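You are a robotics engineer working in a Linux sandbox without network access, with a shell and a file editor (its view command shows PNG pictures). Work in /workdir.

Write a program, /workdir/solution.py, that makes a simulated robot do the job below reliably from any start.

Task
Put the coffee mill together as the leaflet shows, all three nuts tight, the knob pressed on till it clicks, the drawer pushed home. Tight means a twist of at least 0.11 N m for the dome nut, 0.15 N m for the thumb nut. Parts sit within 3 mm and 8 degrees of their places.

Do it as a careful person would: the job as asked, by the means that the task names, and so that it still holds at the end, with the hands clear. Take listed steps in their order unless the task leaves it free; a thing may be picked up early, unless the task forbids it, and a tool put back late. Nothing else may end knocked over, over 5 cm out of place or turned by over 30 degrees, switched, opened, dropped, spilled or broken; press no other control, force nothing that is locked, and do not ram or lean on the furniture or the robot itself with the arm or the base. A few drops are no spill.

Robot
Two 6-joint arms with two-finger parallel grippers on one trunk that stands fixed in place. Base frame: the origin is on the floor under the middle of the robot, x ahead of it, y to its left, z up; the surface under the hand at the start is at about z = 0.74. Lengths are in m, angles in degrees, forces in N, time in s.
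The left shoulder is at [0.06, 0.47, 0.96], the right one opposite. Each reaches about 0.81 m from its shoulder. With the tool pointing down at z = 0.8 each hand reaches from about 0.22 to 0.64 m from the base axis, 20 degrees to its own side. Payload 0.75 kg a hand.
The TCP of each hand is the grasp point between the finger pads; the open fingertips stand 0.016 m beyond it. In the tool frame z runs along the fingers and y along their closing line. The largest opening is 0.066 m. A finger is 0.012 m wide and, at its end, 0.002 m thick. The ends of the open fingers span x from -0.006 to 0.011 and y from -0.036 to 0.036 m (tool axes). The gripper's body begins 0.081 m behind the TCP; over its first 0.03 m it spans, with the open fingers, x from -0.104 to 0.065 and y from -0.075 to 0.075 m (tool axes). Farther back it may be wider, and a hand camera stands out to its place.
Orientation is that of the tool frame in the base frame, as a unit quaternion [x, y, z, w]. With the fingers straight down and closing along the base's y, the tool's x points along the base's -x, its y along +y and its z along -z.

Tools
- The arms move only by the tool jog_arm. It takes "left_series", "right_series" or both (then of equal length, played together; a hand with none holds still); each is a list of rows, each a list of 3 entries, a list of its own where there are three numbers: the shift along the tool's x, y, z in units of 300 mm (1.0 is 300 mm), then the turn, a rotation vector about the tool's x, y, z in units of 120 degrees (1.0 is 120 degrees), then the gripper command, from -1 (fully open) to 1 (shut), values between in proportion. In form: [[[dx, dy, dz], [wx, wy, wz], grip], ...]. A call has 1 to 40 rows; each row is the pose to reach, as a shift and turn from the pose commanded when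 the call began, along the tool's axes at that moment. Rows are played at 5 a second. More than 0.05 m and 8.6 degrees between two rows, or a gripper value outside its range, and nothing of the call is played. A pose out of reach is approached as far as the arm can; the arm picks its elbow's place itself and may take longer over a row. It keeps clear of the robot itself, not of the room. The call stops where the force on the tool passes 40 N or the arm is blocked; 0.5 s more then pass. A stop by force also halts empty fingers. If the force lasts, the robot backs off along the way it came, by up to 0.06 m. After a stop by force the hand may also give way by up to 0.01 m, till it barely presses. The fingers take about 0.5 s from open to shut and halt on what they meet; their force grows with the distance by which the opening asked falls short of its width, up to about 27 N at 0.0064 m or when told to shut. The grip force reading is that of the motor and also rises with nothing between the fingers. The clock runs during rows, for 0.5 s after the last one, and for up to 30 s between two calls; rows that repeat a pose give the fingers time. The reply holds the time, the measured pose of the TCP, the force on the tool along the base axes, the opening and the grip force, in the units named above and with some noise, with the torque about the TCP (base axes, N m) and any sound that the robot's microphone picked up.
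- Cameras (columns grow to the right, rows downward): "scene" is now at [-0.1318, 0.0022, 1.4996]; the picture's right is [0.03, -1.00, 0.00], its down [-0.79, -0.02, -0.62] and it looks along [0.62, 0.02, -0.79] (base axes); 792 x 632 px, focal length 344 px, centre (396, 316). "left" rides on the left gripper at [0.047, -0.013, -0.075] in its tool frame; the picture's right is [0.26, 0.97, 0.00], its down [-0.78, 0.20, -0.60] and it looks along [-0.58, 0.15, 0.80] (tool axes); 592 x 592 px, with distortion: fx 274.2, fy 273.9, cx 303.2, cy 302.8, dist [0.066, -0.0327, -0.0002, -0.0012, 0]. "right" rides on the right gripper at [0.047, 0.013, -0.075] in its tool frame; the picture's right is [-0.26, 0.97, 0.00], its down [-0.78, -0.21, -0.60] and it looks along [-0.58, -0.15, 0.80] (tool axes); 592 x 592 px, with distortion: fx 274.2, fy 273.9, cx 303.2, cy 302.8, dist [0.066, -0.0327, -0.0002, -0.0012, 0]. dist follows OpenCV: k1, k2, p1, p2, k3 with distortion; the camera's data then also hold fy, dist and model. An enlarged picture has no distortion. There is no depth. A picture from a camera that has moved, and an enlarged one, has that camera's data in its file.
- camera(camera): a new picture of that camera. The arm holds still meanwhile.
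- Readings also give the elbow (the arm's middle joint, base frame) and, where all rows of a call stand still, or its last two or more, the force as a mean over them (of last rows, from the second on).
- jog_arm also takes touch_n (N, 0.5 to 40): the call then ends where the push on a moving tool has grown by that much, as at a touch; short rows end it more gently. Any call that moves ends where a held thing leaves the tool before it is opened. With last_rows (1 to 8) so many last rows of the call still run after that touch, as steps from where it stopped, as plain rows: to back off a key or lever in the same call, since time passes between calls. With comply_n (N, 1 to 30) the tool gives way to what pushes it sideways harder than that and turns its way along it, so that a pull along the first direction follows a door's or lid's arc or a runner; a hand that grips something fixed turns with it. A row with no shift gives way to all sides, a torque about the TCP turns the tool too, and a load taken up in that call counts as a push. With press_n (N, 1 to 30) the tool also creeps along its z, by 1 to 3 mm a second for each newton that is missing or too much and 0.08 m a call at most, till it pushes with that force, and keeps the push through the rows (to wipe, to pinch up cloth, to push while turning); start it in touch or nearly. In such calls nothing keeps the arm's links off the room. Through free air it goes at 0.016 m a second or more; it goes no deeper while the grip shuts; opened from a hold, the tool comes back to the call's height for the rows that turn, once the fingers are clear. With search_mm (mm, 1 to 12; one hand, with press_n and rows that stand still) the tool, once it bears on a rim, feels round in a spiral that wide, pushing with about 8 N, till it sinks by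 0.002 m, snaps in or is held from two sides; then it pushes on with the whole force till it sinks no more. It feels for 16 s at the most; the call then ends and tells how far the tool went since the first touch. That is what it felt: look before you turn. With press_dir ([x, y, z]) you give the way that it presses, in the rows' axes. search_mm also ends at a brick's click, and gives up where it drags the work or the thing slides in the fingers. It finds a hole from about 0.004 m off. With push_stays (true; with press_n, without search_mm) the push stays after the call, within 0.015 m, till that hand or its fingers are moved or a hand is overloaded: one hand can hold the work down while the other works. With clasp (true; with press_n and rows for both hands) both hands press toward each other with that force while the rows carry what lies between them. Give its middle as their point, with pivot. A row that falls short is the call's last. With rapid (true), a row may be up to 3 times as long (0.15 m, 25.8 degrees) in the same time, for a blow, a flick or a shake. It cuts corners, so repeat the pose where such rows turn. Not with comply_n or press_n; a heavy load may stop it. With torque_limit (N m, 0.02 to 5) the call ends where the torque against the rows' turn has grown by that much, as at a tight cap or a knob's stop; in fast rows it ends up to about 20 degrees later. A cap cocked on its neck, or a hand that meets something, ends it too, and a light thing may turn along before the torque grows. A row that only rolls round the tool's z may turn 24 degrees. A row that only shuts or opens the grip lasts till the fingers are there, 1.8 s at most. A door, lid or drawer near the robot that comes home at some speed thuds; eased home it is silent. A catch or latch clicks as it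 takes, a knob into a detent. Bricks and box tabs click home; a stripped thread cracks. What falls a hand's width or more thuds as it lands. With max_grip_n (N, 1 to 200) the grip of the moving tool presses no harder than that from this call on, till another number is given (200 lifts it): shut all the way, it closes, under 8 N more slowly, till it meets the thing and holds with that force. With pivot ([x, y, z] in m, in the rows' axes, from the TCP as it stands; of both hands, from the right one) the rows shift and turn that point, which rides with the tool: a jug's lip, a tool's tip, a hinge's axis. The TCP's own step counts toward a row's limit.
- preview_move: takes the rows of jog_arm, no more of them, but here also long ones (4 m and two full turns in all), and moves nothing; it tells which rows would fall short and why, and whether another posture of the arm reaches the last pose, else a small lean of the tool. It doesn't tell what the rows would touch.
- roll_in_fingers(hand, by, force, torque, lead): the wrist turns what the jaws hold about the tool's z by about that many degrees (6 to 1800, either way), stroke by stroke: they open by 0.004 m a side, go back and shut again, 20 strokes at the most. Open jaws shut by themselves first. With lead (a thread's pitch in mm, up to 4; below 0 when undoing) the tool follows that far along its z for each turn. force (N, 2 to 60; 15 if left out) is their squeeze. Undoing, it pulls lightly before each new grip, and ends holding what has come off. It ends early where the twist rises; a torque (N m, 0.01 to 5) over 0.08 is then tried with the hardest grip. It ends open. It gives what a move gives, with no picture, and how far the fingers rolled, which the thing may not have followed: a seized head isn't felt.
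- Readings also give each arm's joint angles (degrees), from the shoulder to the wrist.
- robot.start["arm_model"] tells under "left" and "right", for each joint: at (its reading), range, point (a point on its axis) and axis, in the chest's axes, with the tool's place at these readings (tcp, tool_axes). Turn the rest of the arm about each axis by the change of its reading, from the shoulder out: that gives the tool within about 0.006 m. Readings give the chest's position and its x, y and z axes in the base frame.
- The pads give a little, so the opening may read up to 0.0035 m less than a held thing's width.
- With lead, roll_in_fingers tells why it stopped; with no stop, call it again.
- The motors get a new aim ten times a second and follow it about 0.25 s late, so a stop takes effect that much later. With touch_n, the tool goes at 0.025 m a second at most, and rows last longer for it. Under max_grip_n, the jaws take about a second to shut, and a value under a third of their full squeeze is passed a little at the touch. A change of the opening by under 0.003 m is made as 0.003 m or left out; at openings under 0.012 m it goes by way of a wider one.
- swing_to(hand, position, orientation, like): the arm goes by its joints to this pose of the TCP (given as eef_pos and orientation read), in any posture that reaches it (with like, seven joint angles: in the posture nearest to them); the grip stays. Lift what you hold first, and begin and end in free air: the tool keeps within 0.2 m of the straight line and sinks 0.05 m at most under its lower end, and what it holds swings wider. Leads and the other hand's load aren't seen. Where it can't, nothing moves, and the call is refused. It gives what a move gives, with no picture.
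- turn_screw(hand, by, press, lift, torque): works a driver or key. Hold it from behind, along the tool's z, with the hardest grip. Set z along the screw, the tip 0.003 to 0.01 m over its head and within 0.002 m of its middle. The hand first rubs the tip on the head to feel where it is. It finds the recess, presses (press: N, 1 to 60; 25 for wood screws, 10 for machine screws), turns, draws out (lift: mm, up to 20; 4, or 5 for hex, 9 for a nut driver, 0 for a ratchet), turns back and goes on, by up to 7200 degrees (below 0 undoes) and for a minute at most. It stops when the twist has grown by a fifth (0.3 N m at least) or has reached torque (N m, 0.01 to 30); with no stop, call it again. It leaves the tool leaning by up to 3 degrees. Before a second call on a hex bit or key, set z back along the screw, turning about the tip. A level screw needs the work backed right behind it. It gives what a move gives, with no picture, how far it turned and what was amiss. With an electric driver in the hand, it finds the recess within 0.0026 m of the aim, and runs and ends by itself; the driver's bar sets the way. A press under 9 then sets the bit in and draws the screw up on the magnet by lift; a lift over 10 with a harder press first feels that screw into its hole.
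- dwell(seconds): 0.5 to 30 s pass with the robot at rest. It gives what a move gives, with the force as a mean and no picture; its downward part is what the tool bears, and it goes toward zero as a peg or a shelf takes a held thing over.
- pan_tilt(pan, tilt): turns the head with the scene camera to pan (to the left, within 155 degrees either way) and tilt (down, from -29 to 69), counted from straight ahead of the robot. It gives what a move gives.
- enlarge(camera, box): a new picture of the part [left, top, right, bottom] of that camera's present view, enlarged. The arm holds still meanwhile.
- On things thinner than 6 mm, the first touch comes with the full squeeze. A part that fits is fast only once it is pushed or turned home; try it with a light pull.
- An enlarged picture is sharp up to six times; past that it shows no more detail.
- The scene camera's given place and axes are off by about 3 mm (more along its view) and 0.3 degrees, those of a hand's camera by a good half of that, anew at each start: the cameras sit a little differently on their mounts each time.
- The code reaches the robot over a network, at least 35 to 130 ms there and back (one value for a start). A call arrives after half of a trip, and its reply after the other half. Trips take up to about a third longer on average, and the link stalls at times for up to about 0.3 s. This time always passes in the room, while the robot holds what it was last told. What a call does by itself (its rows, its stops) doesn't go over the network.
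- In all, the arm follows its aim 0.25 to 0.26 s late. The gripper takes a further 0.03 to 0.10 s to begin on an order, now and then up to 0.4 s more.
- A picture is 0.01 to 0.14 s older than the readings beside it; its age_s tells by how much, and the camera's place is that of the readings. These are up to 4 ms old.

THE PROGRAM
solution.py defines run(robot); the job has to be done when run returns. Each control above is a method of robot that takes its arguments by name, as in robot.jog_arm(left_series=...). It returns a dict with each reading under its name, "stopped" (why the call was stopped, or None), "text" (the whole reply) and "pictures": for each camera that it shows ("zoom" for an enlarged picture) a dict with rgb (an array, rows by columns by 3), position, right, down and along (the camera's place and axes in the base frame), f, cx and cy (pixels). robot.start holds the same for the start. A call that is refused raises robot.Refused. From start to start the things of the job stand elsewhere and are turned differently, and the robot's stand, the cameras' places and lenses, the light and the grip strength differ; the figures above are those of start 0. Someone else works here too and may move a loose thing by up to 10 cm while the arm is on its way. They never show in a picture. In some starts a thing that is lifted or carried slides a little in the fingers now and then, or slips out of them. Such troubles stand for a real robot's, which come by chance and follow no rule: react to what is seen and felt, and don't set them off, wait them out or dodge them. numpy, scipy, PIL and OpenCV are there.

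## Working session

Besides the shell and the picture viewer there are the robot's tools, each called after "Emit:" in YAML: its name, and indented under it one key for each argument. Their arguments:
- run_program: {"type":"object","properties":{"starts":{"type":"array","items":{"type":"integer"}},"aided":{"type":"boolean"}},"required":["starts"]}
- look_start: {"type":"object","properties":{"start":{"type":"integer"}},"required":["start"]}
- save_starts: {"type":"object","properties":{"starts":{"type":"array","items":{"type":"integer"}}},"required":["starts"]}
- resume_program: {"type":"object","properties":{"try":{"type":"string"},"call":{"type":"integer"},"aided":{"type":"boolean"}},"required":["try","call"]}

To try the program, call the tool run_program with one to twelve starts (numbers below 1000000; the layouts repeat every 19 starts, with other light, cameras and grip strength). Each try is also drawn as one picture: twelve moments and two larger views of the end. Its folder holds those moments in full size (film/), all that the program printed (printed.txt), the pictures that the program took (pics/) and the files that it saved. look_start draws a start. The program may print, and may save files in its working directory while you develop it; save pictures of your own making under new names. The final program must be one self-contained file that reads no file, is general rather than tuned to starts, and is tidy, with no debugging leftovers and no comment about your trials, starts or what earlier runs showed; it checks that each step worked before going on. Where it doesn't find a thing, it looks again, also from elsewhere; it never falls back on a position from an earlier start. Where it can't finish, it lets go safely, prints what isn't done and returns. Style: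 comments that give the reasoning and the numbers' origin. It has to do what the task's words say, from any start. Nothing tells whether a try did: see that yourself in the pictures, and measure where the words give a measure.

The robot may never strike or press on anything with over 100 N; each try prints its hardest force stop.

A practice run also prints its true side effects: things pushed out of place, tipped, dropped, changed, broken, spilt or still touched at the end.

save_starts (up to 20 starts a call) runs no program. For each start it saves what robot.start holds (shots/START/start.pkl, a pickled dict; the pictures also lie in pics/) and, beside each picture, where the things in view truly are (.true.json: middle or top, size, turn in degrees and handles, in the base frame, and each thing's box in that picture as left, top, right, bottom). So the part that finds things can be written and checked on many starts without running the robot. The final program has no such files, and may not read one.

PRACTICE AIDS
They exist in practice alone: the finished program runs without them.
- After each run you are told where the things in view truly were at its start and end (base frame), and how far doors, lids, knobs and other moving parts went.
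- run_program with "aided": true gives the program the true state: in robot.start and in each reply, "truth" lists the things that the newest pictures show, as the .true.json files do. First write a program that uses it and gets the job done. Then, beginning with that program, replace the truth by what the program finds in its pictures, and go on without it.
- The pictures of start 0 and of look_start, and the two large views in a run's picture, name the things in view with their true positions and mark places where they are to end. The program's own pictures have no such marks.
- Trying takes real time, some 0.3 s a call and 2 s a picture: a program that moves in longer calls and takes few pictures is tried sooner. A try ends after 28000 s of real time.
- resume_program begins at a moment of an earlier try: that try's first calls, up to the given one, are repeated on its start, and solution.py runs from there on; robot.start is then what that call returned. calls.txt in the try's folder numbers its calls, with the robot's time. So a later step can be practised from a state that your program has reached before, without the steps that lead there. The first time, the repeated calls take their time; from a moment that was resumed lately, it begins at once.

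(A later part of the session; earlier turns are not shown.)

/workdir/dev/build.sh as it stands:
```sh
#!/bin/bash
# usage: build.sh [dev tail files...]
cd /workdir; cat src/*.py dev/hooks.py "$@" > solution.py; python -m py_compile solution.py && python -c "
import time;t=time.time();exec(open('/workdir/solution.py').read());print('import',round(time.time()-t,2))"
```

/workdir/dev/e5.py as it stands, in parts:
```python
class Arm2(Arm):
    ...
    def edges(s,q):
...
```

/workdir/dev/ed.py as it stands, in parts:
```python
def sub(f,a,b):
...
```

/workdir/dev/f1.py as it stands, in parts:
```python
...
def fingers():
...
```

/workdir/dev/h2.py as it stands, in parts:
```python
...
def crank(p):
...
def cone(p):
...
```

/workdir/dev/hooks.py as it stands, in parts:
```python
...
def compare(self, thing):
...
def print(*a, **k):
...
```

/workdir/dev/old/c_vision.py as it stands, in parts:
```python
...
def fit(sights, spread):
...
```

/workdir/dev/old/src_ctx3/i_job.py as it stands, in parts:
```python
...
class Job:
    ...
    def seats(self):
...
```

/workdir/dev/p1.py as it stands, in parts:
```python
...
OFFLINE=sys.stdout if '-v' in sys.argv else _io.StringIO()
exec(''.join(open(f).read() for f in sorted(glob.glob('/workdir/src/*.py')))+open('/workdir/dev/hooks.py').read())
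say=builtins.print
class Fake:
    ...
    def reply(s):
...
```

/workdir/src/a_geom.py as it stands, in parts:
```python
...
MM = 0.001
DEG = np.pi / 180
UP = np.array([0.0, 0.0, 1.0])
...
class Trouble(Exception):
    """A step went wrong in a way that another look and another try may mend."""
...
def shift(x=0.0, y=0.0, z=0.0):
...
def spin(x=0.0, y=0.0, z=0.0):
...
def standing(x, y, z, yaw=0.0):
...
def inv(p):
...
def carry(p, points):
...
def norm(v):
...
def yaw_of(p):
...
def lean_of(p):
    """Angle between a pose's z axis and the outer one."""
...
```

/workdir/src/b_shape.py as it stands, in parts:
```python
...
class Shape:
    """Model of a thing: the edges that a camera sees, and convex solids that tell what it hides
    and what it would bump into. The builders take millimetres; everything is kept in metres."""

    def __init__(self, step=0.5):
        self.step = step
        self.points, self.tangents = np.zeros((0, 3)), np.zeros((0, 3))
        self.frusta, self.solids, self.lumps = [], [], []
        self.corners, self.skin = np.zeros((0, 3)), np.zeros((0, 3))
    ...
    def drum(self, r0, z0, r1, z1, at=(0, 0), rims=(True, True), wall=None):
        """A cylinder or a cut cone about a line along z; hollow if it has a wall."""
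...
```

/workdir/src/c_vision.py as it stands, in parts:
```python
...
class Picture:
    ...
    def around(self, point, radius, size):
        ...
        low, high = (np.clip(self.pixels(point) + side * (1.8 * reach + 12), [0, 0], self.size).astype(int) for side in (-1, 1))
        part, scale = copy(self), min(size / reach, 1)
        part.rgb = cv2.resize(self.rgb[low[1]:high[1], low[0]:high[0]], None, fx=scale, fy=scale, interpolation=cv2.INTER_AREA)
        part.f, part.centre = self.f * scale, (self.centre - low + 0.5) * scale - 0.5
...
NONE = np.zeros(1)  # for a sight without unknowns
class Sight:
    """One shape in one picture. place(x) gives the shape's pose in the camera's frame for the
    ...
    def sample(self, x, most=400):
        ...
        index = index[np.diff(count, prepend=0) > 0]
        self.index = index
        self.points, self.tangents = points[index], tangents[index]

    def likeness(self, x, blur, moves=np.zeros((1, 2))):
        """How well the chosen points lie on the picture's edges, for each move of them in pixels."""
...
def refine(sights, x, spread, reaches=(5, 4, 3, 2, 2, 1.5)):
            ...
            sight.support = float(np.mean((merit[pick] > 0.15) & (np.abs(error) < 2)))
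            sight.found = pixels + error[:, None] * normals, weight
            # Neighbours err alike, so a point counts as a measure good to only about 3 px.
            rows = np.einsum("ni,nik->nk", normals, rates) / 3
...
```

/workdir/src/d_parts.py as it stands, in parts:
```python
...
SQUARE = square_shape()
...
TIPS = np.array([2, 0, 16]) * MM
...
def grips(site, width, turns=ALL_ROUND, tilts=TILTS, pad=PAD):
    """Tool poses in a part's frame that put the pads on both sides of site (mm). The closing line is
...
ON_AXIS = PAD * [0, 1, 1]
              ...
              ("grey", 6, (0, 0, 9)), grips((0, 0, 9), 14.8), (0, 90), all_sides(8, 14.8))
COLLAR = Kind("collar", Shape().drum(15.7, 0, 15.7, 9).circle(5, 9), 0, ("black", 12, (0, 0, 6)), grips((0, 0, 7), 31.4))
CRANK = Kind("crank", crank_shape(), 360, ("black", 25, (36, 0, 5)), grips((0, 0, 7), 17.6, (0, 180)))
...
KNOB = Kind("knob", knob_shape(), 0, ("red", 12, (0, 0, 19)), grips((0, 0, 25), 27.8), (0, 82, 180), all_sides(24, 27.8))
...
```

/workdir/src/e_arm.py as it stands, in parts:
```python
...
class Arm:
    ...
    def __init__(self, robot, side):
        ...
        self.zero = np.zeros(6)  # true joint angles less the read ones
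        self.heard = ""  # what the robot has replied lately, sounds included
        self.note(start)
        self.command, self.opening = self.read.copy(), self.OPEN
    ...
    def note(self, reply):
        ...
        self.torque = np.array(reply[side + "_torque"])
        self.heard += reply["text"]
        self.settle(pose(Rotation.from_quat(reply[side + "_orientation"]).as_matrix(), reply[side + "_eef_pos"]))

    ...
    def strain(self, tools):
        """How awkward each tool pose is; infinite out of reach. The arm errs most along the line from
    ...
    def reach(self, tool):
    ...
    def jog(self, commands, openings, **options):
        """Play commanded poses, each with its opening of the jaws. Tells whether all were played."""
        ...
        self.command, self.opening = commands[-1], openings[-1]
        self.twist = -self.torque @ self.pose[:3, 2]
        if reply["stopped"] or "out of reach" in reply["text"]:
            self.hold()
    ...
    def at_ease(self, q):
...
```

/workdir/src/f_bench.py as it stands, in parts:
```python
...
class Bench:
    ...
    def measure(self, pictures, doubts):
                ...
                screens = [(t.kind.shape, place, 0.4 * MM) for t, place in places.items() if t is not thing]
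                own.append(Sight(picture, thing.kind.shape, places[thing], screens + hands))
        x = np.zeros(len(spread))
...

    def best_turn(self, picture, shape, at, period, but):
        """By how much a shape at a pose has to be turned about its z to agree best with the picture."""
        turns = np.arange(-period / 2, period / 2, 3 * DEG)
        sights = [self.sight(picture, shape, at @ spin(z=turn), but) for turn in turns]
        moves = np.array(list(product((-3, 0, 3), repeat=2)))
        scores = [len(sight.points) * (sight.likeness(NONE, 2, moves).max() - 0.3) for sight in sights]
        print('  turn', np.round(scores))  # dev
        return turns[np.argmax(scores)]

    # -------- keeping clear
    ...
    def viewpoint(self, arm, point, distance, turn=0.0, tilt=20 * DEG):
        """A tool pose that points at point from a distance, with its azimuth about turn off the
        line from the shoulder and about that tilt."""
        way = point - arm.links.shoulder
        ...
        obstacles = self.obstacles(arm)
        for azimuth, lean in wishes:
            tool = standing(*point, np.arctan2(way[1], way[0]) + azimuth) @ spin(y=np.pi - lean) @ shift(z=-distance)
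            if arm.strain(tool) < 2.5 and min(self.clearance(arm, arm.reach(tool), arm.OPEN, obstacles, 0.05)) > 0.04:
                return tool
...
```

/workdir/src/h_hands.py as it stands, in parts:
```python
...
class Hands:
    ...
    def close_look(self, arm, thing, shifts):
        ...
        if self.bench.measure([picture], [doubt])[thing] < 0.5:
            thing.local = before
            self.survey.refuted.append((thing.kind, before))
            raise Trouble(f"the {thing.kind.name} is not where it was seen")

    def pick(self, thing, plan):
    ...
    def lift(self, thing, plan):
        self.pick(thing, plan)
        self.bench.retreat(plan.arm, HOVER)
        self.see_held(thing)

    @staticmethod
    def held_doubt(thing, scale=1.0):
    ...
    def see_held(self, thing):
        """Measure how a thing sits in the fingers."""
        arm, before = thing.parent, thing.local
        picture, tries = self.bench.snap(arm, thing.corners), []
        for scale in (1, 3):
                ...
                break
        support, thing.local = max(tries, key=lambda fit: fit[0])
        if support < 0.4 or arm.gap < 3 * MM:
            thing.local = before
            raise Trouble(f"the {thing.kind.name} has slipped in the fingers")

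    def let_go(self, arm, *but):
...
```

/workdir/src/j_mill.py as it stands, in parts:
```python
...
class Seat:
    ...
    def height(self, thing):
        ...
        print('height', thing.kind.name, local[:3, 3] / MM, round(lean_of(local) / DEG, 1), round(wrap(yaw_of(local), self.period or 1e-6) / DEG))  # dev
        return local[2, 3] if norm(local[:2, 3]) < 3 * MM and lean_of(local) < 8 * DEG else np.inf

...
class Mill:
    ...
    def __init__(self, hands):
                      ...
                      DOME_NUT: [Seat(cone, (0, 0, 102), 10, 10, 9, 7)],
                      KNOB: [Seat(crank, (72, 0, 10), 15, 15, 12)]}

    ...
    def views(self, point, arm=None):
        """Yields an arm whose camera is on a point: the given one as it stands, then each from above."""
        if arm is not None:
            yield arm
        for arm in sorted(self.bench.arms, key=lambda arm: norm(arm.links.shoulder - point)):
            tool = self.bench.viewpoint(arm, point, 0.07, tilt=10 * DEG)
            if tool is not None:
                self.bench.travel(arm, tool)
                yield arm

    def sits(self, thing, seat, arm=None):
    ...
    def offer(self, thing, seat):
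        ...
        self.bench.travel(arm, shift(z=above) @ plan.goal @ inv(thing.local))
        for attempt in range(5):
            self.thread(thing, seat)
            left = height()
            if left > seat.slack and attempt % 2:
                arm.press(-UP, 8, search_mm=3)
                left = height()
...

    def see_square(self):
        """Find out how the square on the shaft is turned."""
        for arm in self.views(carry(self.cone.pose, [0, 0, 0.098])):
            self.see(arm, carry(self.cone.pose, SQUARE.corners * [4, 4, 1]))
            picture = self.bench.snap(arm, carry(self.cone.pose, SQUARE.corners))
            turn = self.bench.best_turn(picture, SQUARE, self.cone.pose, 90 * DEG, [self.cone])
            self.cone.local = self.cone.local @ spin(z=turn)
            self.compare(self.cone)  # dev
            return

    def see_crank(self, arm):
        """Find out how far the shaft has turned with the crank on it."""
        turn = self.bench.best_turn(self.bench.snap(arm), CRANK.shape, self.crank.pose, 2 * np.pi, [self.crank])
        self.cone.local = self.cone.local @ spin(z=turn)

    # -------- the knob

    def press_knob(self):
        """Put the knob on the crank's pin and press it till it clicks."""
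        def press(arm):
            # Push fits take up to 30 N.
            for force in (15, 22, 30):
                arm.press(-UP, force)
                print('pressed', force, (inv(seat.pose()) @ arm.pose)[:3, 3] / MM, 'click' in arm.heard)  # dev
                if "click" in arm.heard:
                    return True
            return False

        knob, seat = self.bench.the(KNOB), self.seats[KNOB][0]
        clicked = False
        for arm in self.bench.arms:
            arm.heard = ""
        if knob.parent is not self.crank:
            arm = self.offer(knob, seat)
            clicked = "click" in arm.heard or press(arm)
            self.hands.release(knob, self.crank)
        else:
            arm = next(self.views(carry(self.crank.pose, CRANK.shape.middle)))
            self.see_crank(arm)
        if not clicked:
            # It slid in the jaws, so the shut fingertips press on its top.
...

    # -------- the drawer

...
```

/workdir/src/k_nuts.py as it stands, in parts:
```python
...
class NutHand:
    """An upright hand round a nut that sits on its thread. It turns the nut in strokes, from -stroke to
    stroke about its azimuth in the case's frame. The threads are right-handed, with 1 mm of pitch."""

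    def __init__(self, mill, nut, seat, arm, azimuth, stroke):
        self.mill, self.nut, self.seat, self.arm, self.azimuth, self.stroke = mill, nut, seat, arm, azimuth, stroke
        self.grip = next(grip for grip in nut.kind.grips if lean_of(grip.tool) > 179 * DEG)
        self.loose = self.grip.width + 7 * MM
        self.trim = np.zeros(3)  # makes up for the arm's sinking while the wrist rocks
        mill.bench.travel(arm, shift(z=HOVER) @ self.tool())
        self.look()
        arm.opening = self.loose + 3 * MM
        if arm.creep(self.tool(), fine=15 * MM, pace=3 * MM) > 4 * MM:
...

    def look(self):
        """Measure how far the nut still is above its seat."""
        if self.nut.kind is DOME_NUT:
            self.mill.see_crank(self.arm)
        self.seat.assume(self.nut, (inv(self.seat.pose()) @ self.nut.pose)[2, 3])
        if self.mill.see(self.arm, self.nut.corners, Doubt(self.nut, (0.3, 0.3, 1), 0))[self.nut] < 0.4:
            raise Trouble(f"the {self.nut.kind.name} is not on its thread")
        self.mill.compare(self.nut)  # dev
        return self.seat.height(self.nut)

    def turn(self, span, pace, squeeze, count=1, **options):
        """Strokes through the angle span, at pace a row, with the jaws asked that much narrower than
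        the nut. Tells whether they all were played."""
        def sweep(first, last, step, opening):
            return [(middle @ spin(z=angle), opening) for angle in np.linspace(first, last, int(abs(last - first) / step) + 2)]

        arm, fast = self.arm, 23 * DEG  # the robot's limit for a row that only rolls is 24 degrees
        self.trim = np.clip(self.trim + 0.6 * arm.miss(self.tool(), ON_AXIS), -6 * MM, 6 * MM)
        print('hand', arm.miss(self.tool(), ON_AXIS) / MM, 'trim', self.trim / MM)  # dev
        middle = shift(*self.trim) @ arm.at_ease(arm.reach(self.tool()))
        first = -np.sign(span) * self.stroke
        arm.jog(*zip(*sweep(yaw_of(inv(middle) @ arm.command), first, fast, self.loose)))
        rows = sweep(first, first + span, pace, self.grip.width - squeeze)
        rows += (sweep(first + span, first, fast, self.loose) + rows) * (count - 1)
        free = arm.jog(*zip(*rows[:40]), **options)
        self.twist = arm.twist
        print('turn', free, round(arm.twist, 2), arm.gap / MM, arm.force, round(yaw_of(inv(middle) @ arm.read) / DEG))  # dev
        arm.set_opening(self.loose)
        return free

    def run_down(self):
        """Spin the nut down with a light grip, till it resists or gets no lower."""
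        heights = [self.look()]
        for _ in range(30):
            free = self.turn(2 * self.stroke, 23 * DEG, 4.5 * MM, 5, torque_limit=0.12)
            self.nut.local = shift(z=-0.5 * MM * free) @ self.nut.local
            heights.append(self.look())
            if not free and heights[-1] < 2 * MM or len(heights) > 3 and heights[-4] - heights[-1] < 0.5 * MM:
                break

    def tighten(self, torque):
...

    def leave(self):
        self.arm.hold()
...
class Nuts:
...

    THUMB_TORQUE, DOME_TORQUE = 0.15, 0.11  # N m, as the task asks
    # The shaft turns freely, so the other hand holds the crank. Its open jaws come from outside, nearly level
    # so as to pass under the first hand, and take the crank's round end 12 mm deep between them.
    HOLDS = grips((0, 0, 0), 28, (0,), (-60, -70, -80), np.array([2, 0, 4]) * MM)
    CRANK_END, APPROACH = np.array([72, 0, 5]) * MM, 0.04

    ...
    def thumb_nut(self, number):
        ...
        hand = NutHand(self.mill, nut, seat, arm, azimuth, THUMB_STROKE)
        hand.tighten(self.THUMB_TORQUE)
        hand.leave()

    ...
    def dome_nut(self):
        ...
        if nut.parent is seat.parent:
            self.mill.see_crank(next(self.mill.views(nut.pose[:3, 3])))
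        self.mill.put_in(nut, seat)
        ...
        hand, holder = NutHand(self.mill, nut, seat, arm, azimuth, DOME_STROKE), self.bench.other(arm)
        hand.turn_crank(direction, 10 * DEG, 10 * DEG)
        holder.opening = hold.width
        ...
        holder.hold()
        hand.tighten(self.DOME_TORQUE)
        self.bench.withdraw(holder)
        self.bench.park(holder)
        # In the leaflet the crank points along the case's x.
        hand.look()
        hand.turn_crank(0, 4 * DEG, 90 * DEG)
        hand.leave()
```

View /tmp/m.png

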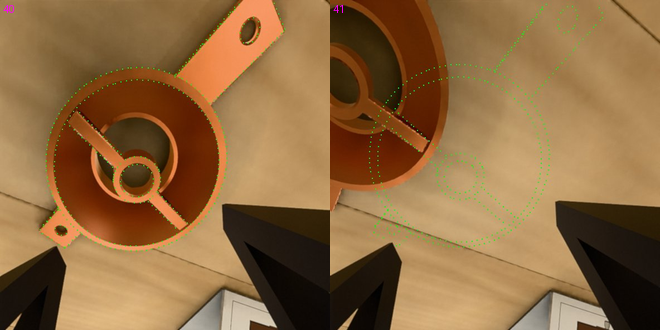

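```bash
cd /workdir; cp -r src dev/old/src_ctx4; cat dev/ed.py; cat > /tmp/e.py <<'E'
import sys; sys.path.insert(0,'/workdir/dev')
from ed import sub
# ---- rough shapes
sub('src/b_shape.py','''    and what it would bump into. The builders take millimetres; everything is kept in metres."""

    def __init__(self, step=0.5):
        self.step = step
''','''    and what it would bump into. The builders take millimetres; everything is kept in metres.
    step is the spacing of the edge points; rough is how far knurls stray from the edges."""

    def __init__(self, step=0.5, rough=0.0):
        self.step, self.rough = step, rough * MM
''')
sub('src/d_parts.py','Shape().drum(15.7, 0, 15.7, 9)','Shape(rough=0.5).drum(15.55, 0, 15.55, 9)')
sub('src/c_vision.py','''        part, scale = copy(self), min(size / reach, 1)
        part.rgb''','''        return self.part(low, high, min(size / reach, 1))

    def coarse(self, point, detail):
        """The picture, shrunk if need be so that a detail of that size at a point is 2 pixels at most."""
        scale = 2 * norm(point - self.pose[:3, 3]) / max(self.f * detail, 1e-9)
        return self.part(np.zeros(2, int), self.size, scale) if scale < 1 else self

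    def part(self, low, high, scale):
        part = copy(self)
        part.rgb''')
sub('src/c_vision.py','''        self.index = index
''','')
sub('src/c_vision.py','''            sight.found = pixels + error[:, None] * normals, weight
''','')
sub('src/f_bench.py','''                own.append(Sight(picture, thing.kind.shape, places[thing], screens + hands))''',
'''                view = picture.coarse(thing.pose[:3, 3], thing.kind.shape.rough)
                own.append(Sight(view, thing.kind.shape, places[thing], screens + hands))''')
# ---- best turn
sub('src/f_bench.py','''    def best_turn(self, picture, shape, at, period, but):
        """By how much a shape at a pose has to be turned about its z to agree best with the picture."""
        turns = np.arange(-period / 2, period / 2, 3 * DEG)
        sights = [self.sight(picture, shape, at @ spin(z=turn), but) for turn in turns]
        moves = np.array(list(product((-3, 0, 3), repeat=2)))
        scores = [len(sight.points) * (sight.likeness(NONE, 2, moves).max() - 0.3) for sight in sights]
        print('  turn', np.round(scores))  # dev
        return turns[np.argmax(scores)]
''','''    def evidence(self, picture, shape, places, but):
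        """How much a picture speaks for a shape at each of the poses; 0 where it would be hidden."""
        sights = [self.sight(picture, shape, at, [but]) for at in places]
        moves = np.array(list(product((-3, 0, 3), repeat=2)))
        return np.array([len(sight.points) * (sight.likeness(NONE, 2, moves).max() - 0.3) for sight in sights])
''')
# ---- viewpoint
sub('src/f_bench.py','''        """A tool pose that points at point from a distance, with its azimuth about turn off the
        line from the shoulder and about that tilt."""''','''        """A tool pose that points at point from a distance, or a little more if there is no room, with
        its azimuth about turn off the line from the shoulder and about that tilt. None if there is none."""''')
sub('src/f_bench.py','''        for azimuth, lean in wishes:
            tool = standing(*point, np.arctan2(way[1], way[0]) + azimuth) @ spin(y=np.pi - lean) @ shift(z=-distance)
            if arm.strain(tool) < 2.5 and min(self.clearance(arm, arm.reach(tool), arm.OPEN, obstacles, 0.05)) > 0.04:''',
'''        for more, (azimuth, lean) in product((0, 0.03, 0.06), wishes):
            tool = standing(*point, np.arctan2(way[1], way[0]) + azimuth) @ spin(y=np.pi - lean) @ shift(z=-distance - more)
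            if arm.strain(tool) < 2.5 and min(self.clearance(arm, arm.reach(tool), arm.OPEN, obstacles, 0.04)) > 0.03:''')
# ---- sounds
sub('src/e_arm.py','''        self.heard = ""  # what the robot has replied lately, sounds included
''','''        self.heard = ""  # the sounds that the replies have told of
''')
sub('src/e_arm.py','''        self.heard += reply["text"]
''','''        self.heard += "".join(line for line in reply["text"].splitlines() if "heard" in line)
''')
# ---- held things
sub('src/h_hands.py','''        self.bench.retreat(plan.arm, HOVER)
        self.see_held(thing)
''','''        self.bench.retreat(plan.arm, HOVER)
        if not self.see_held(thing):
            raise Trouble(f"the {thing.kind.name} has slipped in the fingers")
''')
sub('src/h_hands.py','''        """Measure how a thing sits in the fingers."""
        arm, before = thing.parent, thing.local
''','''        """Measure how a thing sits in the fingers. Tells whether it could be made out."""
        arm, before = thing.parent, thing.local
        if arm.gap < 3 * MM:
            raise Trouble(f"the {thing.kind.name} has slipped out of the fingers")
''')
sub('src/h_hands.py','''        support, thing.local = max(tries, key=lambda fit: fit[0])
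        if support < 0.4 or arm.gap < 3 * MM:
            thing.local = before
            raise Trouble(f"the {thing.kind.name} has slipped in the fingers")
''','''        support, local = max(tries, key=lambda fit: fit[0])
        thing.local = local if support > 0.4 else before
        return support > 0.4
''')
sub('src/j_mill.py','''            thing.local = before
            self.hands.see_held(thing)
''','''            thing.local = before
            if not self.hands.see_held(thing):
                raise Trouble(f"the {thing.kind.name} has slipped in the fingers")
''')
sub('src/j_mill.py','lean_of(local) < 8 * DEG else','lean_of(local) < 12 * DEG else')
sub('src/j_mill.py','KNOB: [Seat(crank, (72, 0, 10), 15, 15, 12)]}','KNOB: [Seat(crank, (72, 0, 10), 15, 15, 10, 2)]}')
sub('src/j_mill.py','''        if arm is not None:
            yield arm
        for arm in sorted(self.bench.arms, key=lambda arm: norm(arm.links.shoulder - point)):
            tool = self.bench.viewpoint(arm, point, 0.07, tilt=10 * DEG)
            if tool is not None:
                self.bench.travel(arm, tool)
                yield arm
''','''        seen = arm is not None
        if seen:
            yield arm
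        for arm in sorted(self.bench.arms, key=lambda arm: norm(arm.links.shoulder - point)):
            tool = self.bench.viewpoint(arm, point, 0.07, tilt=10 * DEG)
            if tool is not None:
                self.bench.travel(arm, tool)
                seen = True
                yield arm
        if not seen:
            raise Trouble("no hand gets a view of the mill")
''')
sub('src/j_mill.py','''        for attempt in range(5):
            self.thread(thing, seat)
            left = height()
            if left > seat.slack and attempt % 2:
''','''        for attempt in range(5):
            self.thread(thing, seat)
            left = height()
            if seat.slack < left < np.inf and (attempt % 2 or thing is not self.crank and left < seat.snug + 3 * MM):
''')
s=open('src/j_mill.py').read()
a,b=s.index('    def see_square(self):'),s.index('    # -------- the drawer')
s=s[:a]+'''    def see_square(self):
        """Find out how the square on the shaft is turned."""
        arm = next(self.views(carry(self.cone.pose, [0, 0, 0.098])))
        self.see(arm, carry(self.cone.pose, SQUARE.corners * [4, 4, 1]))
        picture = self.bench.snap(arm, carry(self.cone.pose, SQUARE.corners))
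        turns = [spin(z=angle * DEG) for angle in range(-45, 45, 3)]
        evidence = self.bench.evidence(picture, SQUARE, [self.cone.pose @ turn for turn in turns], self.cone)
        self.cone.local = self.cone.local @ turns[evidence.argmax()]
        self.compare(self.cone)  # dev

    def see_crank(self, views):
        """Find out how far the shaft has turned with the crank on it; the shaft leans toward the crank.
        A finger may hide the crank, so views are added till one direction stands out."""
        turns, evidence = np.array([spin(z=angle * DEG) for angle in range(0, 360, 3)]), 0
        for arm in views:
            places = self.case.pose @ turns @ self.cone.local @ self.crank.local
            evidence = evidence + self.bench.evidence(self.bench.snap(arm), CRANK.shape, places, self.crank)
            rivals = np.roll(evidence, -evidence.argmax())[7:-6]
            print('crank seen', evidence.argmax() * 3, round(evidence.max()), round(rivals.max()))  # dev
            if evidence.max() > max(rivals.max(), 0) + 25:
                break
        self.cone.local = turns[evidence.argmax()] @ self.cone.local
        return arm

    def find_crank(self, arm=None):
        """The same from above, for when the crank may have swung."""
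        return self.see_crank(self.views(carry(self.cone.pose, [0, 0, SHAFT_TIP + 0.02]), arm))

    # -------- the knob

    def press_knob(self):
        """Put the knob on the crank's pin and press it till it clicks. The shut fingertips press on its
        top: in the jaws it would be held askew and bind."""
        def clicked():
            return any(sound in arm.heard for arm in self.bench.arms for sound in ("snap", "click"))

        knob, seat, arm = self.bench.the(KNOB), self.seats[KNOB][0], None
        if knob.parent is self.crank:
            arm = self.find_crank()
        else:
            for each in self.bench.arms:
                each.heard = ""
            self.put_in(knob, seat)
        for _ in range(3):
            if clicked():
                break
            plan = self.hands.plan(knob, None, Target([knob.pose], grips=KNOB_PRESSES))
            if plan is None:
                raise Trouble("no hand can press on the knob")
            arm, tool = plan.arm, plan.grip.tool
            self.bench.travel(arm, shift(z=HOVER) @ plan.goal @ tool)
            if self.see(arm, knob.corners, Doubt(knob, (0.5, 0.5, 2), (1, 1, 0)))[knob] < 0.5:
                raise Trouble("the knob is not where it was seen")
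            arm.opening = 0.0
            arm.creep(knob.pose @ tool, TIPS, fine=10 * MM, pace=3 * MM)
            # Push fits take up to 30 N.
            for force in (15, 22, 30):
                if not clicked():
                    arm.press(-UP, force)
                    print('pressed', force, (inv(seat.pose()) @ arm.pose)[:3, 3] / MM, clicked())  # dev
            self.bench.retreat(arm, HOVER)
            arm.set_opening(arm.OPEN)
            arm = self.find_crank(arm)
        if not self.sits(knob, seat, arm):
            raise Trouble("the knob is not on its pin")
        if not clicked():
            print("The knob has borne 30 N, but no click was heard.")

'''+s[b:]
open('src/j_mill.py','w').write(s)

s=open('src/k_nuts.py').read()
a,b=s.index('    def look(self):'),s.index('    def leave(self):')
s=s[:a]+'''    def look(self):
        """Measure how far the nut still is above its seat."""
        self.seat.assume(self.nut, (inv(self.seat.pose()) @ self.nut.pose)[2, 3])
        if self.mill.see(self.arm, self.nut.corners, Doubt(self.nut, (0.3, 0.3, 1), 0))[self.nut] < 0.4:
            raise Trouble(f"the {self.nut.kind.name} is not on its thread")
        self.mill.compare(self.nut)  # dev
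        return self.seat.height(self.nut)

    def middle(self):
        """The command that holds the hand round the nut, in the middle of its stroke."""
        return shift(*self.trim) @ self.arm.at_ease(self.arm.reach(self.tool()))

    def sweep(self, first, last, pace, opening):
        middle = self.middle()
        return [(middle @ spin(z=angle), opening) for angle in np.linspace(first, last, int(abs(last - first) / pace) + 2)]

    def roll(self, angle):
        """Turn the open hand to an angle of its stroke."""
        self.arm.jog(*zip(*self.sweep(yaw_of(inv(self.middle()) @ self.arm.command), angle, self.FAST, self.loose)))
        return self.arm

    def turn(self, span, pace, squeeze, count=1, **options):
        """Strokes through the angle span, at pace a row, with the jaws asked that much narrower than the
        nut. Tells the twist that the nut bore at the end, infinite if that stopped the hand."""
        arm = self.roll(-span / 2)
        self.trim = np.clip(self.trim + 0.6 * arm.miss(self.tool(), ON_AXIS), -6 * MM, 6 * MM)
        print('hand', arm.miss(self.tool(), ON_AXIS) / MM, 'trim', self.trim / MM)  # dev
        idle = arm.twist
        rows = self.sweep(-span / 2, span / 2, pace, self.grip.width - squeeze)
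        rows += (self.sweep(span / 2, -span / 2, self.FAST, self.loose) + rows) * (count - 1)
        arm.jog(*zip(*rows[:40]), **options)
        twist = np.inf if "torque" in arm.stopped else 0 if arm.stopped else arm.twist
        print('turn', round(twist, 2), 'idle', round(idle, 2), round(arm.gap / MM, 1), arm.force, round(yaw_of(inv(self.middle()) @ arm.read) / DEG))  # dev
        arm.set_opening(self.loose)
        return twist

    def run_down(self):
        """Spin the nut down with a light grip, till it resists or gets no lower. Tells its height."""
        height = self.seat.height(self.nut)
        for _ in range(10):
            # Five strokes take it down by about 0.7 mm.
            for _ in range(3):
                resists = self.turn(2 * self.stroke, self.FAST, self.LIGHT, 5, torque_limit=0.12) > 0.13
                if resists:
                    break
                self.nut.local = shift(z=-0.6 * MM) @ self.nut.local
            before, height = height, self.look()
            if resists and height < self.SEATED or before - height < 0.5 * MM and not resists:
                break
        return height

    def tighten(self, span):
        """Run the nut down, then turn it slowly with the full grip till it has twice borne the twist."""
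        for _ in range(5):
            if self.run_down() < self.SEATED:
                firm = (self.turn(span, 2.5 * DEG, self.grip.width, torque_limit=self.TWIST) > self.TWIST for _ in range(5))
                if any(firm) and any(firm) and self.look() < self.SEATED:
                    return
        raise Trouble(f"the {self.nut.kind.name} does not get tight")

    def turn_crank(self, direction, back):
        """Turn the shaft by the dome nut till the crank points that way in the case's frame. It goes
        clockwise, which cannot undo the nut, unless the other way is shorter than back."""
        for _ in range(20):
            self.mill.see_crank(self.roll(angle) for angle in (0, self.stroke, -self.stroke))
            self.look()
            left = (yaw_of(inv(self.mill.case.pose) @ self.mill.crank.pose) - direction + back) % (2 * np.pi) - back
            print('crank left', round(left / DEG))  # dev
            if abs(left) <= 10 * DEG:
                return
            self.turn(np.clip(left, -2 * self.stroke, 2 * self.stroke), 7 * DEG, self.LIGHT)
        raise Trouble("the crank does not turn")

'''+s[b:]
open('src/k_nuts.py','w').write(s)
sub('src/k_nuts.py','''with 1 mm of pitch."""

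''','''with 1 mm of pitch."""

    FAST = 23 * DEG  # the robot's limit for a row that only rolls is 24 degrees
    LIGHT = 4.5 * MM  # this squeeze gives two thirds of the full grip
    # The task asks for 0.11 and 0.15 N m. The reading is up to 0.06 off, and the pads slip at about 0.3.
    TWIST = 0.22
    SEATED = 3.5 * MM  # a nut starts 6 to 7 mm above its seat; seen from above, its height is up to 2.5 mm off

''')
sub('src/k_nuts.py','''        mill.bench.travel(arm, shift(z=HOVER) @ self.tool())
        self.look()
''','''        mill.bench.travel(arm, shift(z=HOVER) @ self.tool())
        self.look()
''')
sub('src/k_nuts.py','''    THUMB_TORQUE, DOME_TORQUE = 0.15, 0.11  # N m, as the task asks
''','')
sub('src/k_nuts.py','''take the crank's round end 12 mm deep between them.
    HOLDS = grips((0, 0, 0), 28, (0,), (-60, -70, -80), np.array([2, 0, 4]) * MM)
    CRANK_END, APPROACH = np.array([72, 0, 5]) * MM, 0.04''','''reach 18 mm past the crank's pin on both sides.
    HOLDS = grips((0, 0, 0), 28, (0,), (-60, -70, -80), np.array([2, 0, -2]) * MM)
    CRANK_END, APPROACH = np.array([72, 0, 7]) * MM, 0.05''')
sub('src/k_nuts.py','''        hand.tighten(self.THUMB_TORQUE)
''','''        # Pads that slip for longer roll the hand off the nut.
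        hand.tighten(28 * DEG)
''')
sub('src/k_nuts.py','self.mill.see_crank(next(self.mill.views(nut.pose[:3, 3])))','self.mill.find_crank()')
sub('src/k_nuts.py','hand.turn_crank(direction, 10 * DEG, 10 * DEG)','hand.turn_crank(direction, 10 * DEG)')
sub('src/k_nuts.py','''        hand.tighten(self.DOME_TORQUE)
''','''        # The play of the square and of the holding hand takes up half of a stroke.
        hand.tighten(2 * DOME_STROKE)
''')
sub('src/k_nuts.py','''        hand.look()
        hand.turn_crank(0, 4 * DEG, 90 * DEG)
''','''        hand.turn_crank(0, 90 * DEG)
''')
sub('src/e_arm.py','''        self.twist = -self.torque @ self.pose[:3, 2]
        if reply["stopped"] or''','''        self.twist, self.stopped = -self.torque @ self.pose[:3, 2], reply["stopped"] or ""
        if self.stopped or''')
E
python /tmp/e.py; grep -n "HOLDS\|CRANK_END" src/k_nuts.py; cat dev/p1.py | head -120; grep -h "held thing left\|torque grew" runs/035_start8/log.txt | head -2 | cut -c1-140
```

```text
def sub(f,a,b):
    f='/workdir/src/'+f if '/' not in f else f
    s=open(f).read(); assert s.count(a)==1,(f,s.count(a),a); open(f,'w').write(s.replace(a,b))
113:    HOLDS = grips((0, 0, 0), 28, (0,), (-60, -70, -80), np.array([2, 0, -2]) * MM)
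114:    CRANK_END, APPROACH = np.array([72, 0, 7]) * MM, 0.05
152:            for direction, hold in product(directions, self.HOLDS):
153:                tool = pose(case.pose @ spin(z=direction), crank.pose[:3, 3]) @ shift(*self.CRANK_END) @ hold.tool
169:            return pose(self.mill.case.pose @ spin(z=direction), carry(crank.pose, self.CRANK_END)) @ hold.tool
# kinematic dry run of the whole job on the saved layouts
import sys,json,glob,io as _io
OFFLINE=sys.stdout if '-v' in sys.argv else _io.StringIO()
exec(''.join(open(f).read() for f in sorted(glob.glob('/workdir/src/*.py')))+open('/workdir/dev/hooks.py').read())
say=builtins.print
class Fake:
    class Refused(Exception): pass
    def __init__(s,n): s.start=pickle.load(open(f'/workdir/shots/{n}/start.pkl','rb')); s.calls=0; s.t=0; s.truth=[]; s.width={'left':0,'right':0}; s.cmd={}; s.open={'left':.066,'right':.066}; s.worst=(1,'')
    def reply(s):
        r={'text':' click' ,'stopped':None}
        for a in s.bench.arms:
            c=s.cmd.setdefault(a.side,a.read); q=a.links.inverse(c)
            assert np.isfinite(q).all()
            r.update({a.side+'_joint angles':np.insert(q/DEG,2,0),a.side+'_finger_gap':max(s.open[a.side],s.width[a.side]),a.side+'_wrist_force':[0,0,0],a.side+'_torque':[0,0,0.3],a.side+'_orientation':Rotation.from_matrix(c[:3,:3]).as_quat(),a.side+'_eef_pos':c[:3,3]})
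        s.calls+=1; return r
    def jog_arm(s,left_series=None,right_series=None,**o):
        side='left' if left_series else 'right'; rows=left_series or right_series; assert 0<len(rows)<=40
        s.reply(); c0=last=s.cmd[side]
        for d,w,g in rows:
            c=c0@pose(rot(np.array(w)*120*DEG),np.array(d)*.3); st=inv(last)@c; rv=rotvec(st)
            assert norm(st[:3,3])<=.05 and (norm(rv)<8.6*DEG or norm(rv)<24*DEG and norm(rv[:2])<1e-4 and norm(st[:3,3])<1e-4),(st,rv/DEG)
            last=c
        s.cmd[side]=last; s.open[side]=(1-g)*.033; s.t+=len(rows)*.2+.6
        if s.open[side]>s.width[side]: s.width[side]=0
        return s.reply()
    def swing_to(s,hand,position,orientation,like): s.cmd[hand]=pose(Rotation.from_quat(orientation).as_matrix(),position); s.t+=.9; return s.reply()
Arm.STICKING=Arm.STICKING*0; Arm.fit_mount=lambda s,p:s.given_mount
Bench.snap=lambda s,arm,points=None:None
Bench.measure=lambda s,p,d:{t:1. for t in s.things}
Bench.best_turn=lambda s,*a:0.
Mill.checkpoint=lambda s,n:None
Job.look_round=lambda s:None
def _rec(s): raise SystemError
_tr=Bench.travel
def tr(s,arm,tool,alone=True):
    try: _tr(s,arm,tool,alone)
    except Trouble:
        o=s.other(arm); ob=s.obstacles(arm)+o.body(o.posture,o.gap)
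        say('   TRAVEL',[f.name for f in traceback.extract_stack()][-5:],(arm.posture/DEG).round(),(arm.links.inverse(tool)/DEG).round(),[[round(min(s.clearance(arm,q+arm.SHOULDER*r*DEG,max(arm.gap,arm.opening),ob,.05))*1e3) for r in (0,4,8,16,26)] for q in np.linspace(arm.posture,arm.links.inverse(tool),5)]); raise
Bench.travel=tr
Job.recover=_rec
_pick=Hands.pick
def pick(s,thing,plan):
    s.bench.robot.width[plan.arm.side]=0; so=plan.arm.set_opening
    def f(o): s.bench.robot.width[plan.arm.side]=plan.grip.width; so(o)
    plan.arm.set_opening=f; _pick(s,thing,plan); del plan.arm.set_opening
    OUT.append(f'{thing.kind.name.split()[0]}:{plan.arm.side[0]}{plan.cost:.1f}/{180-lean_of(plan.goal@plan.grip.tool)/DEG:.0f}')
Hands.pick=pick
_turn=NutHand.turn
def turn(s,span,pace,squeeze,count=1,**o):
    _turn(s,span,pace,squeeze,count,**o)
    if o: s.seat.assume(s.nut,0); return False
    s.mill.cone.local=s.mill.cone.local@spin(z=-span); return True
NutHand.turn=turn
_ph=Nuts.plan_hold
def ph(s,*a):
    r=_ph(s,*a); OUT.append(f'[{r[0].side[0]} az{r[1]/DEG:.0f} dir{(r[2]+yaw_of(s.mill.case.pose))/DEG%360:.0f} tilt{180-lean_of(r[3].tool)/DEG:.0f} up{int(r[3].tool[2,0]>0)}]'); return r
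Nuts.plan_hold=ph
def layout(n):
    r=Fake(n); job=Job(r); r.bench=job.bench; T={}
    for f in glob.glob(f'/workdir/shots/{n}/pics/*.true.json'):
        for t in json.load(open(f))['things']:
            if t['name'] in TRUE_NAMES and t['centre'][0]<1: T[(t['name'],*t['centre'])]=t
    for t in T.values():
        th=next((th for th in job.bench.things if th.kind is TRUE_NAMES[t['name']] and th.local is None),None)
        if th and th.kind is not LEAFLET: th.local=true_pose(t)
    edge=.295 if n in (6,11) else .15 if n in (4,5,7) else .245
    job.survey.edges=np.array([[-1,0,edge],[1,0,-.9],[0,1,-.7],[0,-1,-.6]])
    for th in job.survey.missing:
        if th.kind.grips:
            th.local=standing(.45,.3,TABLE); th.local=next(job.hands.free_spots(th,th.kind.rests[0]))[0]; OUT.append('+'+th.kind.name)
    return job
if __name__=='__main__':
  for n in [int(a) for a in sys.argv[1:] if a!='-v'] or range(19):
    OUT=[]; job=layout(n); t0=time.time()
    try: job.run()
    except SystemError: pass
    c=job.mill.case.pose
    say(n,c[:2,3]/MM,round(yaw_of(c)/DEG),' '.join(OUT),'t',round(job.bench.robot.t),'calls',job.bench.robot.calls,'cpu',round(time.time()-t0),flush=True)
   [335 jog_arm] stopped in row 21 (right hand): the torque grew by the amount asked; the commanded pose is now the measured one stopped in 
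   [341 jog_arm] stopped in row 27 (right hand): the held thing left the tool; the commanded pose is now the measured one stopped in row 27 
```

```bash
cd /workdir; cat > /tmp/e.py <<'E'
import sys; sys.path.insert(0,'/workdir/dev')
from ed import sub
sub('src/k_nuts.py','''    CRANK_END, APPROACH = np.array([72, 0, 7]) * MM, 0.05''','''    # The crank's end hangs 10 mm low till the nut is down. The fingers cover it in both places.
    CRANK_END, APPROACH = np.array([72, 0, 2]) * MM, 0.05''')
sub('src/k_nuts.py','''            return pose(self.mill.case.pose @ spin(z=direction), carry(crank.pose, self.CRANK_END)) @ hold.tool
''','''            end = carry(standing(*crank.pose[:3, 3], yaw_of(crank.pose)), self.CRANK_END)
            return pose(self.mill.case.pose @ spin(z=direction), end) @ hold.tool
''')
sub('dev/p1.py',"' click'","'heard: snap' if getattr(s,'pressing',0) else ''")
sub('dev/p1.py',"        s.reply(); c0=last","        s.pressing='press_n' in o; s.reply(); c0=last")
sub('dev/p1.py',"Bench.best_turn=lambda s,*a:0.","Bench.evidence=lambda s,p,shape,places,but:np.eye(len(places))[15 if shape is SQUARE else 0]*50")
sub('dev/p1.py',"s.seat.assume(s.nut,0); return False","s.seat.assume(s.nut,0); return np.inf")
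sub('dev/p1.py',"spin(z=-span); return True","spin(z=-span); return 0")
E
python /tmp/e.py; cat dev/dry.sh; (bash dev/dry.sh > /tmp/dry.txt 2>&1 &) ; cat > dev/t_drawer.py <<'E'
_steps = Job.steps
Job.steps = lambda self: [_steps(self)[i] for i in (0, 1, 13)]
Job.TRIES = 3
E
bash dev/build.sh dev/t_drawer.py
```

```text
cd /workdir
(timeout 570 python dev/p1.py 0 2 4 6 8 10 12 14 16 18 > /tmp/o1 2>&1 &  timeout 570 python dev/p1.py 1 3 5 7 9 11 13 15 17 > /tmp/o2 2>&1; wait); cat /tmp/o1 /tmp/o2 | grep -v "The mill" | sed -E 's/ [a-z]+:[lr](0|1)\.[0-9]\/[0-9]+/./g'
```

Emit:
run_program:
  starts: [4,5,6,7]
  aided: true

```text
start 4: the program ran to its end; ended at 474 s after 415 calls; force stops 0; side effects: none; picture: runs/036_start4/film.png
truly, at the start (base frame, m): mill case middle [0.25, -0.143, 0.786], turned 85.0 degrees; ring burr middle [0.379, 0.056, 0.751], turned 27.0 degrees; bean hopper middle [0.443, -0.131, 0.759], turned -118.0 degrees; shaft bush middle [0.499, 0.303, 0.749], turned -16.0 degrees; burr spring middle [0.226, 0.419, 0.748], turned 64.0 degrees; thrust collar middle [0.35, -0.368, 0.744], turned 122.0 degrees; mill crank middle [0.485, 0.053, 0.752], turned -111.0 degrees; grounds drawer middle [0.356, 0.162, 0.76], turned -118.0 degrees; thumb nut middle [0.483, 0.144, 0.751], turned 135.0 degrees; thumb nut middle [0.261, 0.166, 0.751], turned 140.0 degrees; dome nut middle [0.415, -0.274, 0.748], turned -42.0 degrees; crank knob middle [0.331, -0.46, 0.753], turned -166.0 degrees; coffee mill leaflet middle [0.647, 0.038, 0.873], turned -87.0 degrees
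truly, at the end (base frame, m): mill case middle [0.316, -0.038, 0.786], turned 49.0 degrees; cone burr middle [0.477, 0.414, 0.796], turned -175.0 degrees; ring burr middle [0.325, -0.304, 0.751], turned 29.0 degrees; bean hopper middle [0.443, -0.131, 0.759], turned -118.0 degrees; shaft bush middle [0.499, 0.303, 0.749], turned -16.0 degrees; burr spring middle [0.226, 0.419, 0.748], turned 64.0 degrees; thrust collar middle [0.35, -0.368, 0.744], turned 122.0 degrees; mill crank middle [0.485, 0.053, 0.752], turned -111.0 degrees; grounds drawer middle [0.381, 0.18, 0.76], turned -135.0 degrees; thumb nut middle [0.483, 0.144, 0.751], turned 135.0 degrees; thumb nut middle [0.261, 0.166, 0.751], turned 140.0 degrees; dome nut middle [0.415, -0.274, 0.748], turned -42.0 degrees; crank knob middle [0.331, -0.46, 0.753], turned -166.0 degrees; parts block middle [0.4, 0.39, 0.752], turned -90.0 degrees
Trouble: no hand can take the drawer to its place.
Trouble: no hand can take the drawer to its place.
Trouble: no hand can take the drawer to its place.
Not done: the drawer pushed home.
calls 415 t 474.1 pics 90 cpu 87

start 5: the program ran to its end; ended at 959 s after 860 calls; force stops 0; side effects: none; picture: runs/036_start5/film.png
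truly, at the start (base frame, m): mill case middle [0.498, 0.101, 0.786], turned 90.0 degrees; cone burr middle [0.291, 0.321, 0.749], turned -91.0 degrees; ring burr middle [0.366, 0.174, 0.751], turned -164.0 degrees; bean hopper middle [0.484, -0.135, 0.759], turned 68.0 degrees; shaft bush middle [0.53, 0.449, 0.749], turned 167.0 degrees; burr spring middle [0.278, 0.376, 0.748], turned -59.0 degrees; thrust collar middle [0.45, -0.276, 0.744], turned 43.0 degrees; mill crank middle [0.304, -0.159, 0.752], turned 116.0 degrees; grounds drawer middle [0.38, 0.479, 0.76], turned 90.0 degrees; thumb nut middle [0.368, -0.036, 0.751], turned -21.0 degrees; thumb nut middle [0.264, 0.068, 0.751], turned 132.0 degrees; dome nut middle [0.336, -0.279, 0.748], turned -152.0 degrees; crank knob middle [0.316, 0.066, 0.753], turned -102.0 degrees; parts block middle [0.394, 0.33, 0.752], turned -80.0 degrees; coffee mill leaflet middle [0.699, 0.063, 0.873], turned -88.0 degrees
truly, at the end (base frame, m): mill case middle [0.339, 0.039, 0.786], turned 135.0 degrees; cone burr middle [0.291, 0.321, 0.749], turned -91.0 degrees; ring burr middle [0.263, 0.178, 0.751], turned 150.0 degrees; bean hopper middle [0.484, -0.135, 0.759], turned 68.0 degrees; shaft bush middle [0.53, 0.449, 0.749], turned 167.0 degrees; burr spring middle [0.278, 0.376, 0.748], turned -59.0 degrees; thrust collar middle [0.45, -0.276, 0.744], turned 43.0 degrees; mill crank middle [0.304, -0.159, 0.752], turned 116.0 degrees; grounds drawer middle [0.442, 0.149, 0.76], turned -75.0 degrees; thumb nut middle [0.352, -0.121, 0.751], turned -35.0 degrees; thumb nut middle [0.382, 0.21, 0.751], turned 148.0 degrees; dome nut middle [0.336, -0.279, 0.748], turned -152.0 degrees; crank knob middle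 [0.32, 0.236, 0.753], turned -107.0 degrees; parts block middle [0.394, 0.33, 0.752], turned -80.0 degrees
Trouble: the drawer does not go into the opening.
Trouble: the drawer does not go into the opening.
Trouble: the drawer does not go into the opening.
Not done: the drawer pushed home.
calls 860 t 958.5 pics 181 cpu 138

start 6: the program ran to its end; ended at 754 s after 747 calls; force stops 1, the hardest at 40 N; side effects: none; picture: runs/036_start6/film.png
truly, at the start (base frame, m): mill case middle [0.449, 0.098, 0.786], turned -3.0 degrees; cone burr middle [0.425, 0.573, 0.796], turned 66.0 degrees; ring burr middle [0.664, 0.425, 0.751], turned 76.0 degrees; bean hopper middle [0.563, -0.067, 0.759], turned 0.0 degrees; shaft bush middle [0.354, 0.397, 0.749], turned 147.0 degrees; burr spring middle [0.425, 0.291, 0.748], turned -160.0 degrees; thrust collar middle [0.342, -0.022, 0.744], turned -12.0 degrees; mill crank middle [0.497, -0.275, 0.752], turned 69.0 degrees; grounds drawer middle [0.521, 0.252, 0.76], turned 24.0 degrees; thumb nut middle [0.371, 0.241, 0.751], turned 146.0 degrees; thumb nut middle [0.557, -0.16, 0.751], turned -37.0 degrees; dome nut middle [0.504, -0.196, 0.748], turned -145.0 degrees; crank knob middle [0.409, -0.281, 0.753], turned -146.0 degrees
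truly, at the end (base frame, m): mill case middle [0.441, 0.152, 0.786], turned -48.0 degrees; cone burr middle [0.425, 0.573, 0.796], turned 66.0 degrees; ring burr middle [0.664, 0.425, 0.751], turned 76.0 degrees; bean hopper middle [0.563, -0.067, 0.759], turned 0.0 degrees; shaft bush middle [0.354, 0.397, 0.749], turned 147.0 degrees; burr spring middle [0.425, 0.291, 0.748], turned -160.0 degrees; thrust collar middle [0.342, -0.022, 0.744], turned -12.0 degrees; mill crank middle [0.497, -0.275, 0.752], turned 69.0 degrees; grounds drawer middle [0.438, 0.391, 0.76], turned -30.0 degrees; thumb nut middle [0.319, 0.24, 0.751], turned 174.0 degrees; thumb nut middle [0.557, -0.16, 0.751], turned -37.0 degrees; dome nut middle [0.504, -0.196, 0.748], turned -145.0 degrees; crank knob middle [0.409, -0.281, 0.753], turned -146.0 degrees; parts block middle [0.55, 0.44, 0.752], turned -90.0 degrees
Trouble: the case is not where it was seen.
Trouble: the drawer does not go into the opening.
Trouble: the drawer does not go into the opening.
Not done: the drawer pushed home.
calls 747 t 754.0 pics 167 cpu 123

start 7: the program ran to its end; ended at 374 s after 300 calls; force stops 0; side effects: none; picture: runs/036_start7/film.png
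truly, at the start (base frame, m): mill case middle [0.454, 0.121, 0.786], turned 82.0 degrees; cone burr middle [0.55, 0.282, 0.796], turned 103.0 degrees; ring burr middle [0.319, 0.145, 0.751], turned 41.0 degrees; bean hopper middle [0.463, -0.198, 0.759], turned -4.0 degrees; shaft bush middle [0.532, 0.409, 0.749], turned 149.0 degrees; burr spring middle [0.534, 0.478, 0.748], turned -67.0 degrees; thrust collar middle [0.334, -0.103, 0.744], turned -149.0 degrees; mill crank middle [0.407, -0.336, 0.752], turned 141.0 degrees; grounds drawer middle [0.448, 0.287, 0.76], turned -95.0 degrees; thumb nut middle [0.321, 0.056, 0.751], turned 74.0 degrees; thumb nut middle [0.325, 0.259, 0.751], turned -63.0 degrees; dome nut middle [0.53, -0.288, 0.748], turned -44.0 degrees; crank knob middle [0.507, -0.054, 0.753], turned 54.0 degrees; coffee mill leaflet middle [0.727, 0.095, 0.873], turned -78.0 degrees
truly, at the end (base frame, m): mill case middle [0.328, -0.021, 0.786], turned 133.0 degrees; cone burr middle [0.55, 0.282, 0.796], turned 103.0 degrees; ring burr middle [0.288, 0.206, 0.751], turned -30.0 degrees; bean hopper middle [0.463, -0.198, 0.759], turned -4.0 degrees; shaft bush middle [0.532, 0.409, 0.749], turned 149.0 degrees; burr spring middle [0.534, 0.478, 0.748], turned -67.0 degrees; thrust collar middle [0.318, -0.212, 0.744], turned -164.0 degrees; mill crank middle [0.407, -0.336, 0.752], turned 141.0 degrees; grounds drawer middle [0.351, 0.0, 0.77], turned 133.0 degrees; thumb nut middle [0.259, 0.145, 0.751], turned 74.0 degrees; thumb nut middle [0.325, 0.259, 0.751], turned -63.0 degrees; dome nut middle [0.53, -0.288, 0.748], turned -44.0 degrees; crank knob middle [0.51, -0.055, 0.753], turned 2.0 degrees; parts block middle [0.45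, 0.44, 0.752], turned -90.0 degrees
Trouble: the ring burr is not where it was seen.
The mill is put together.
calls 300 t 374.0 pics 65 cpu 57
```

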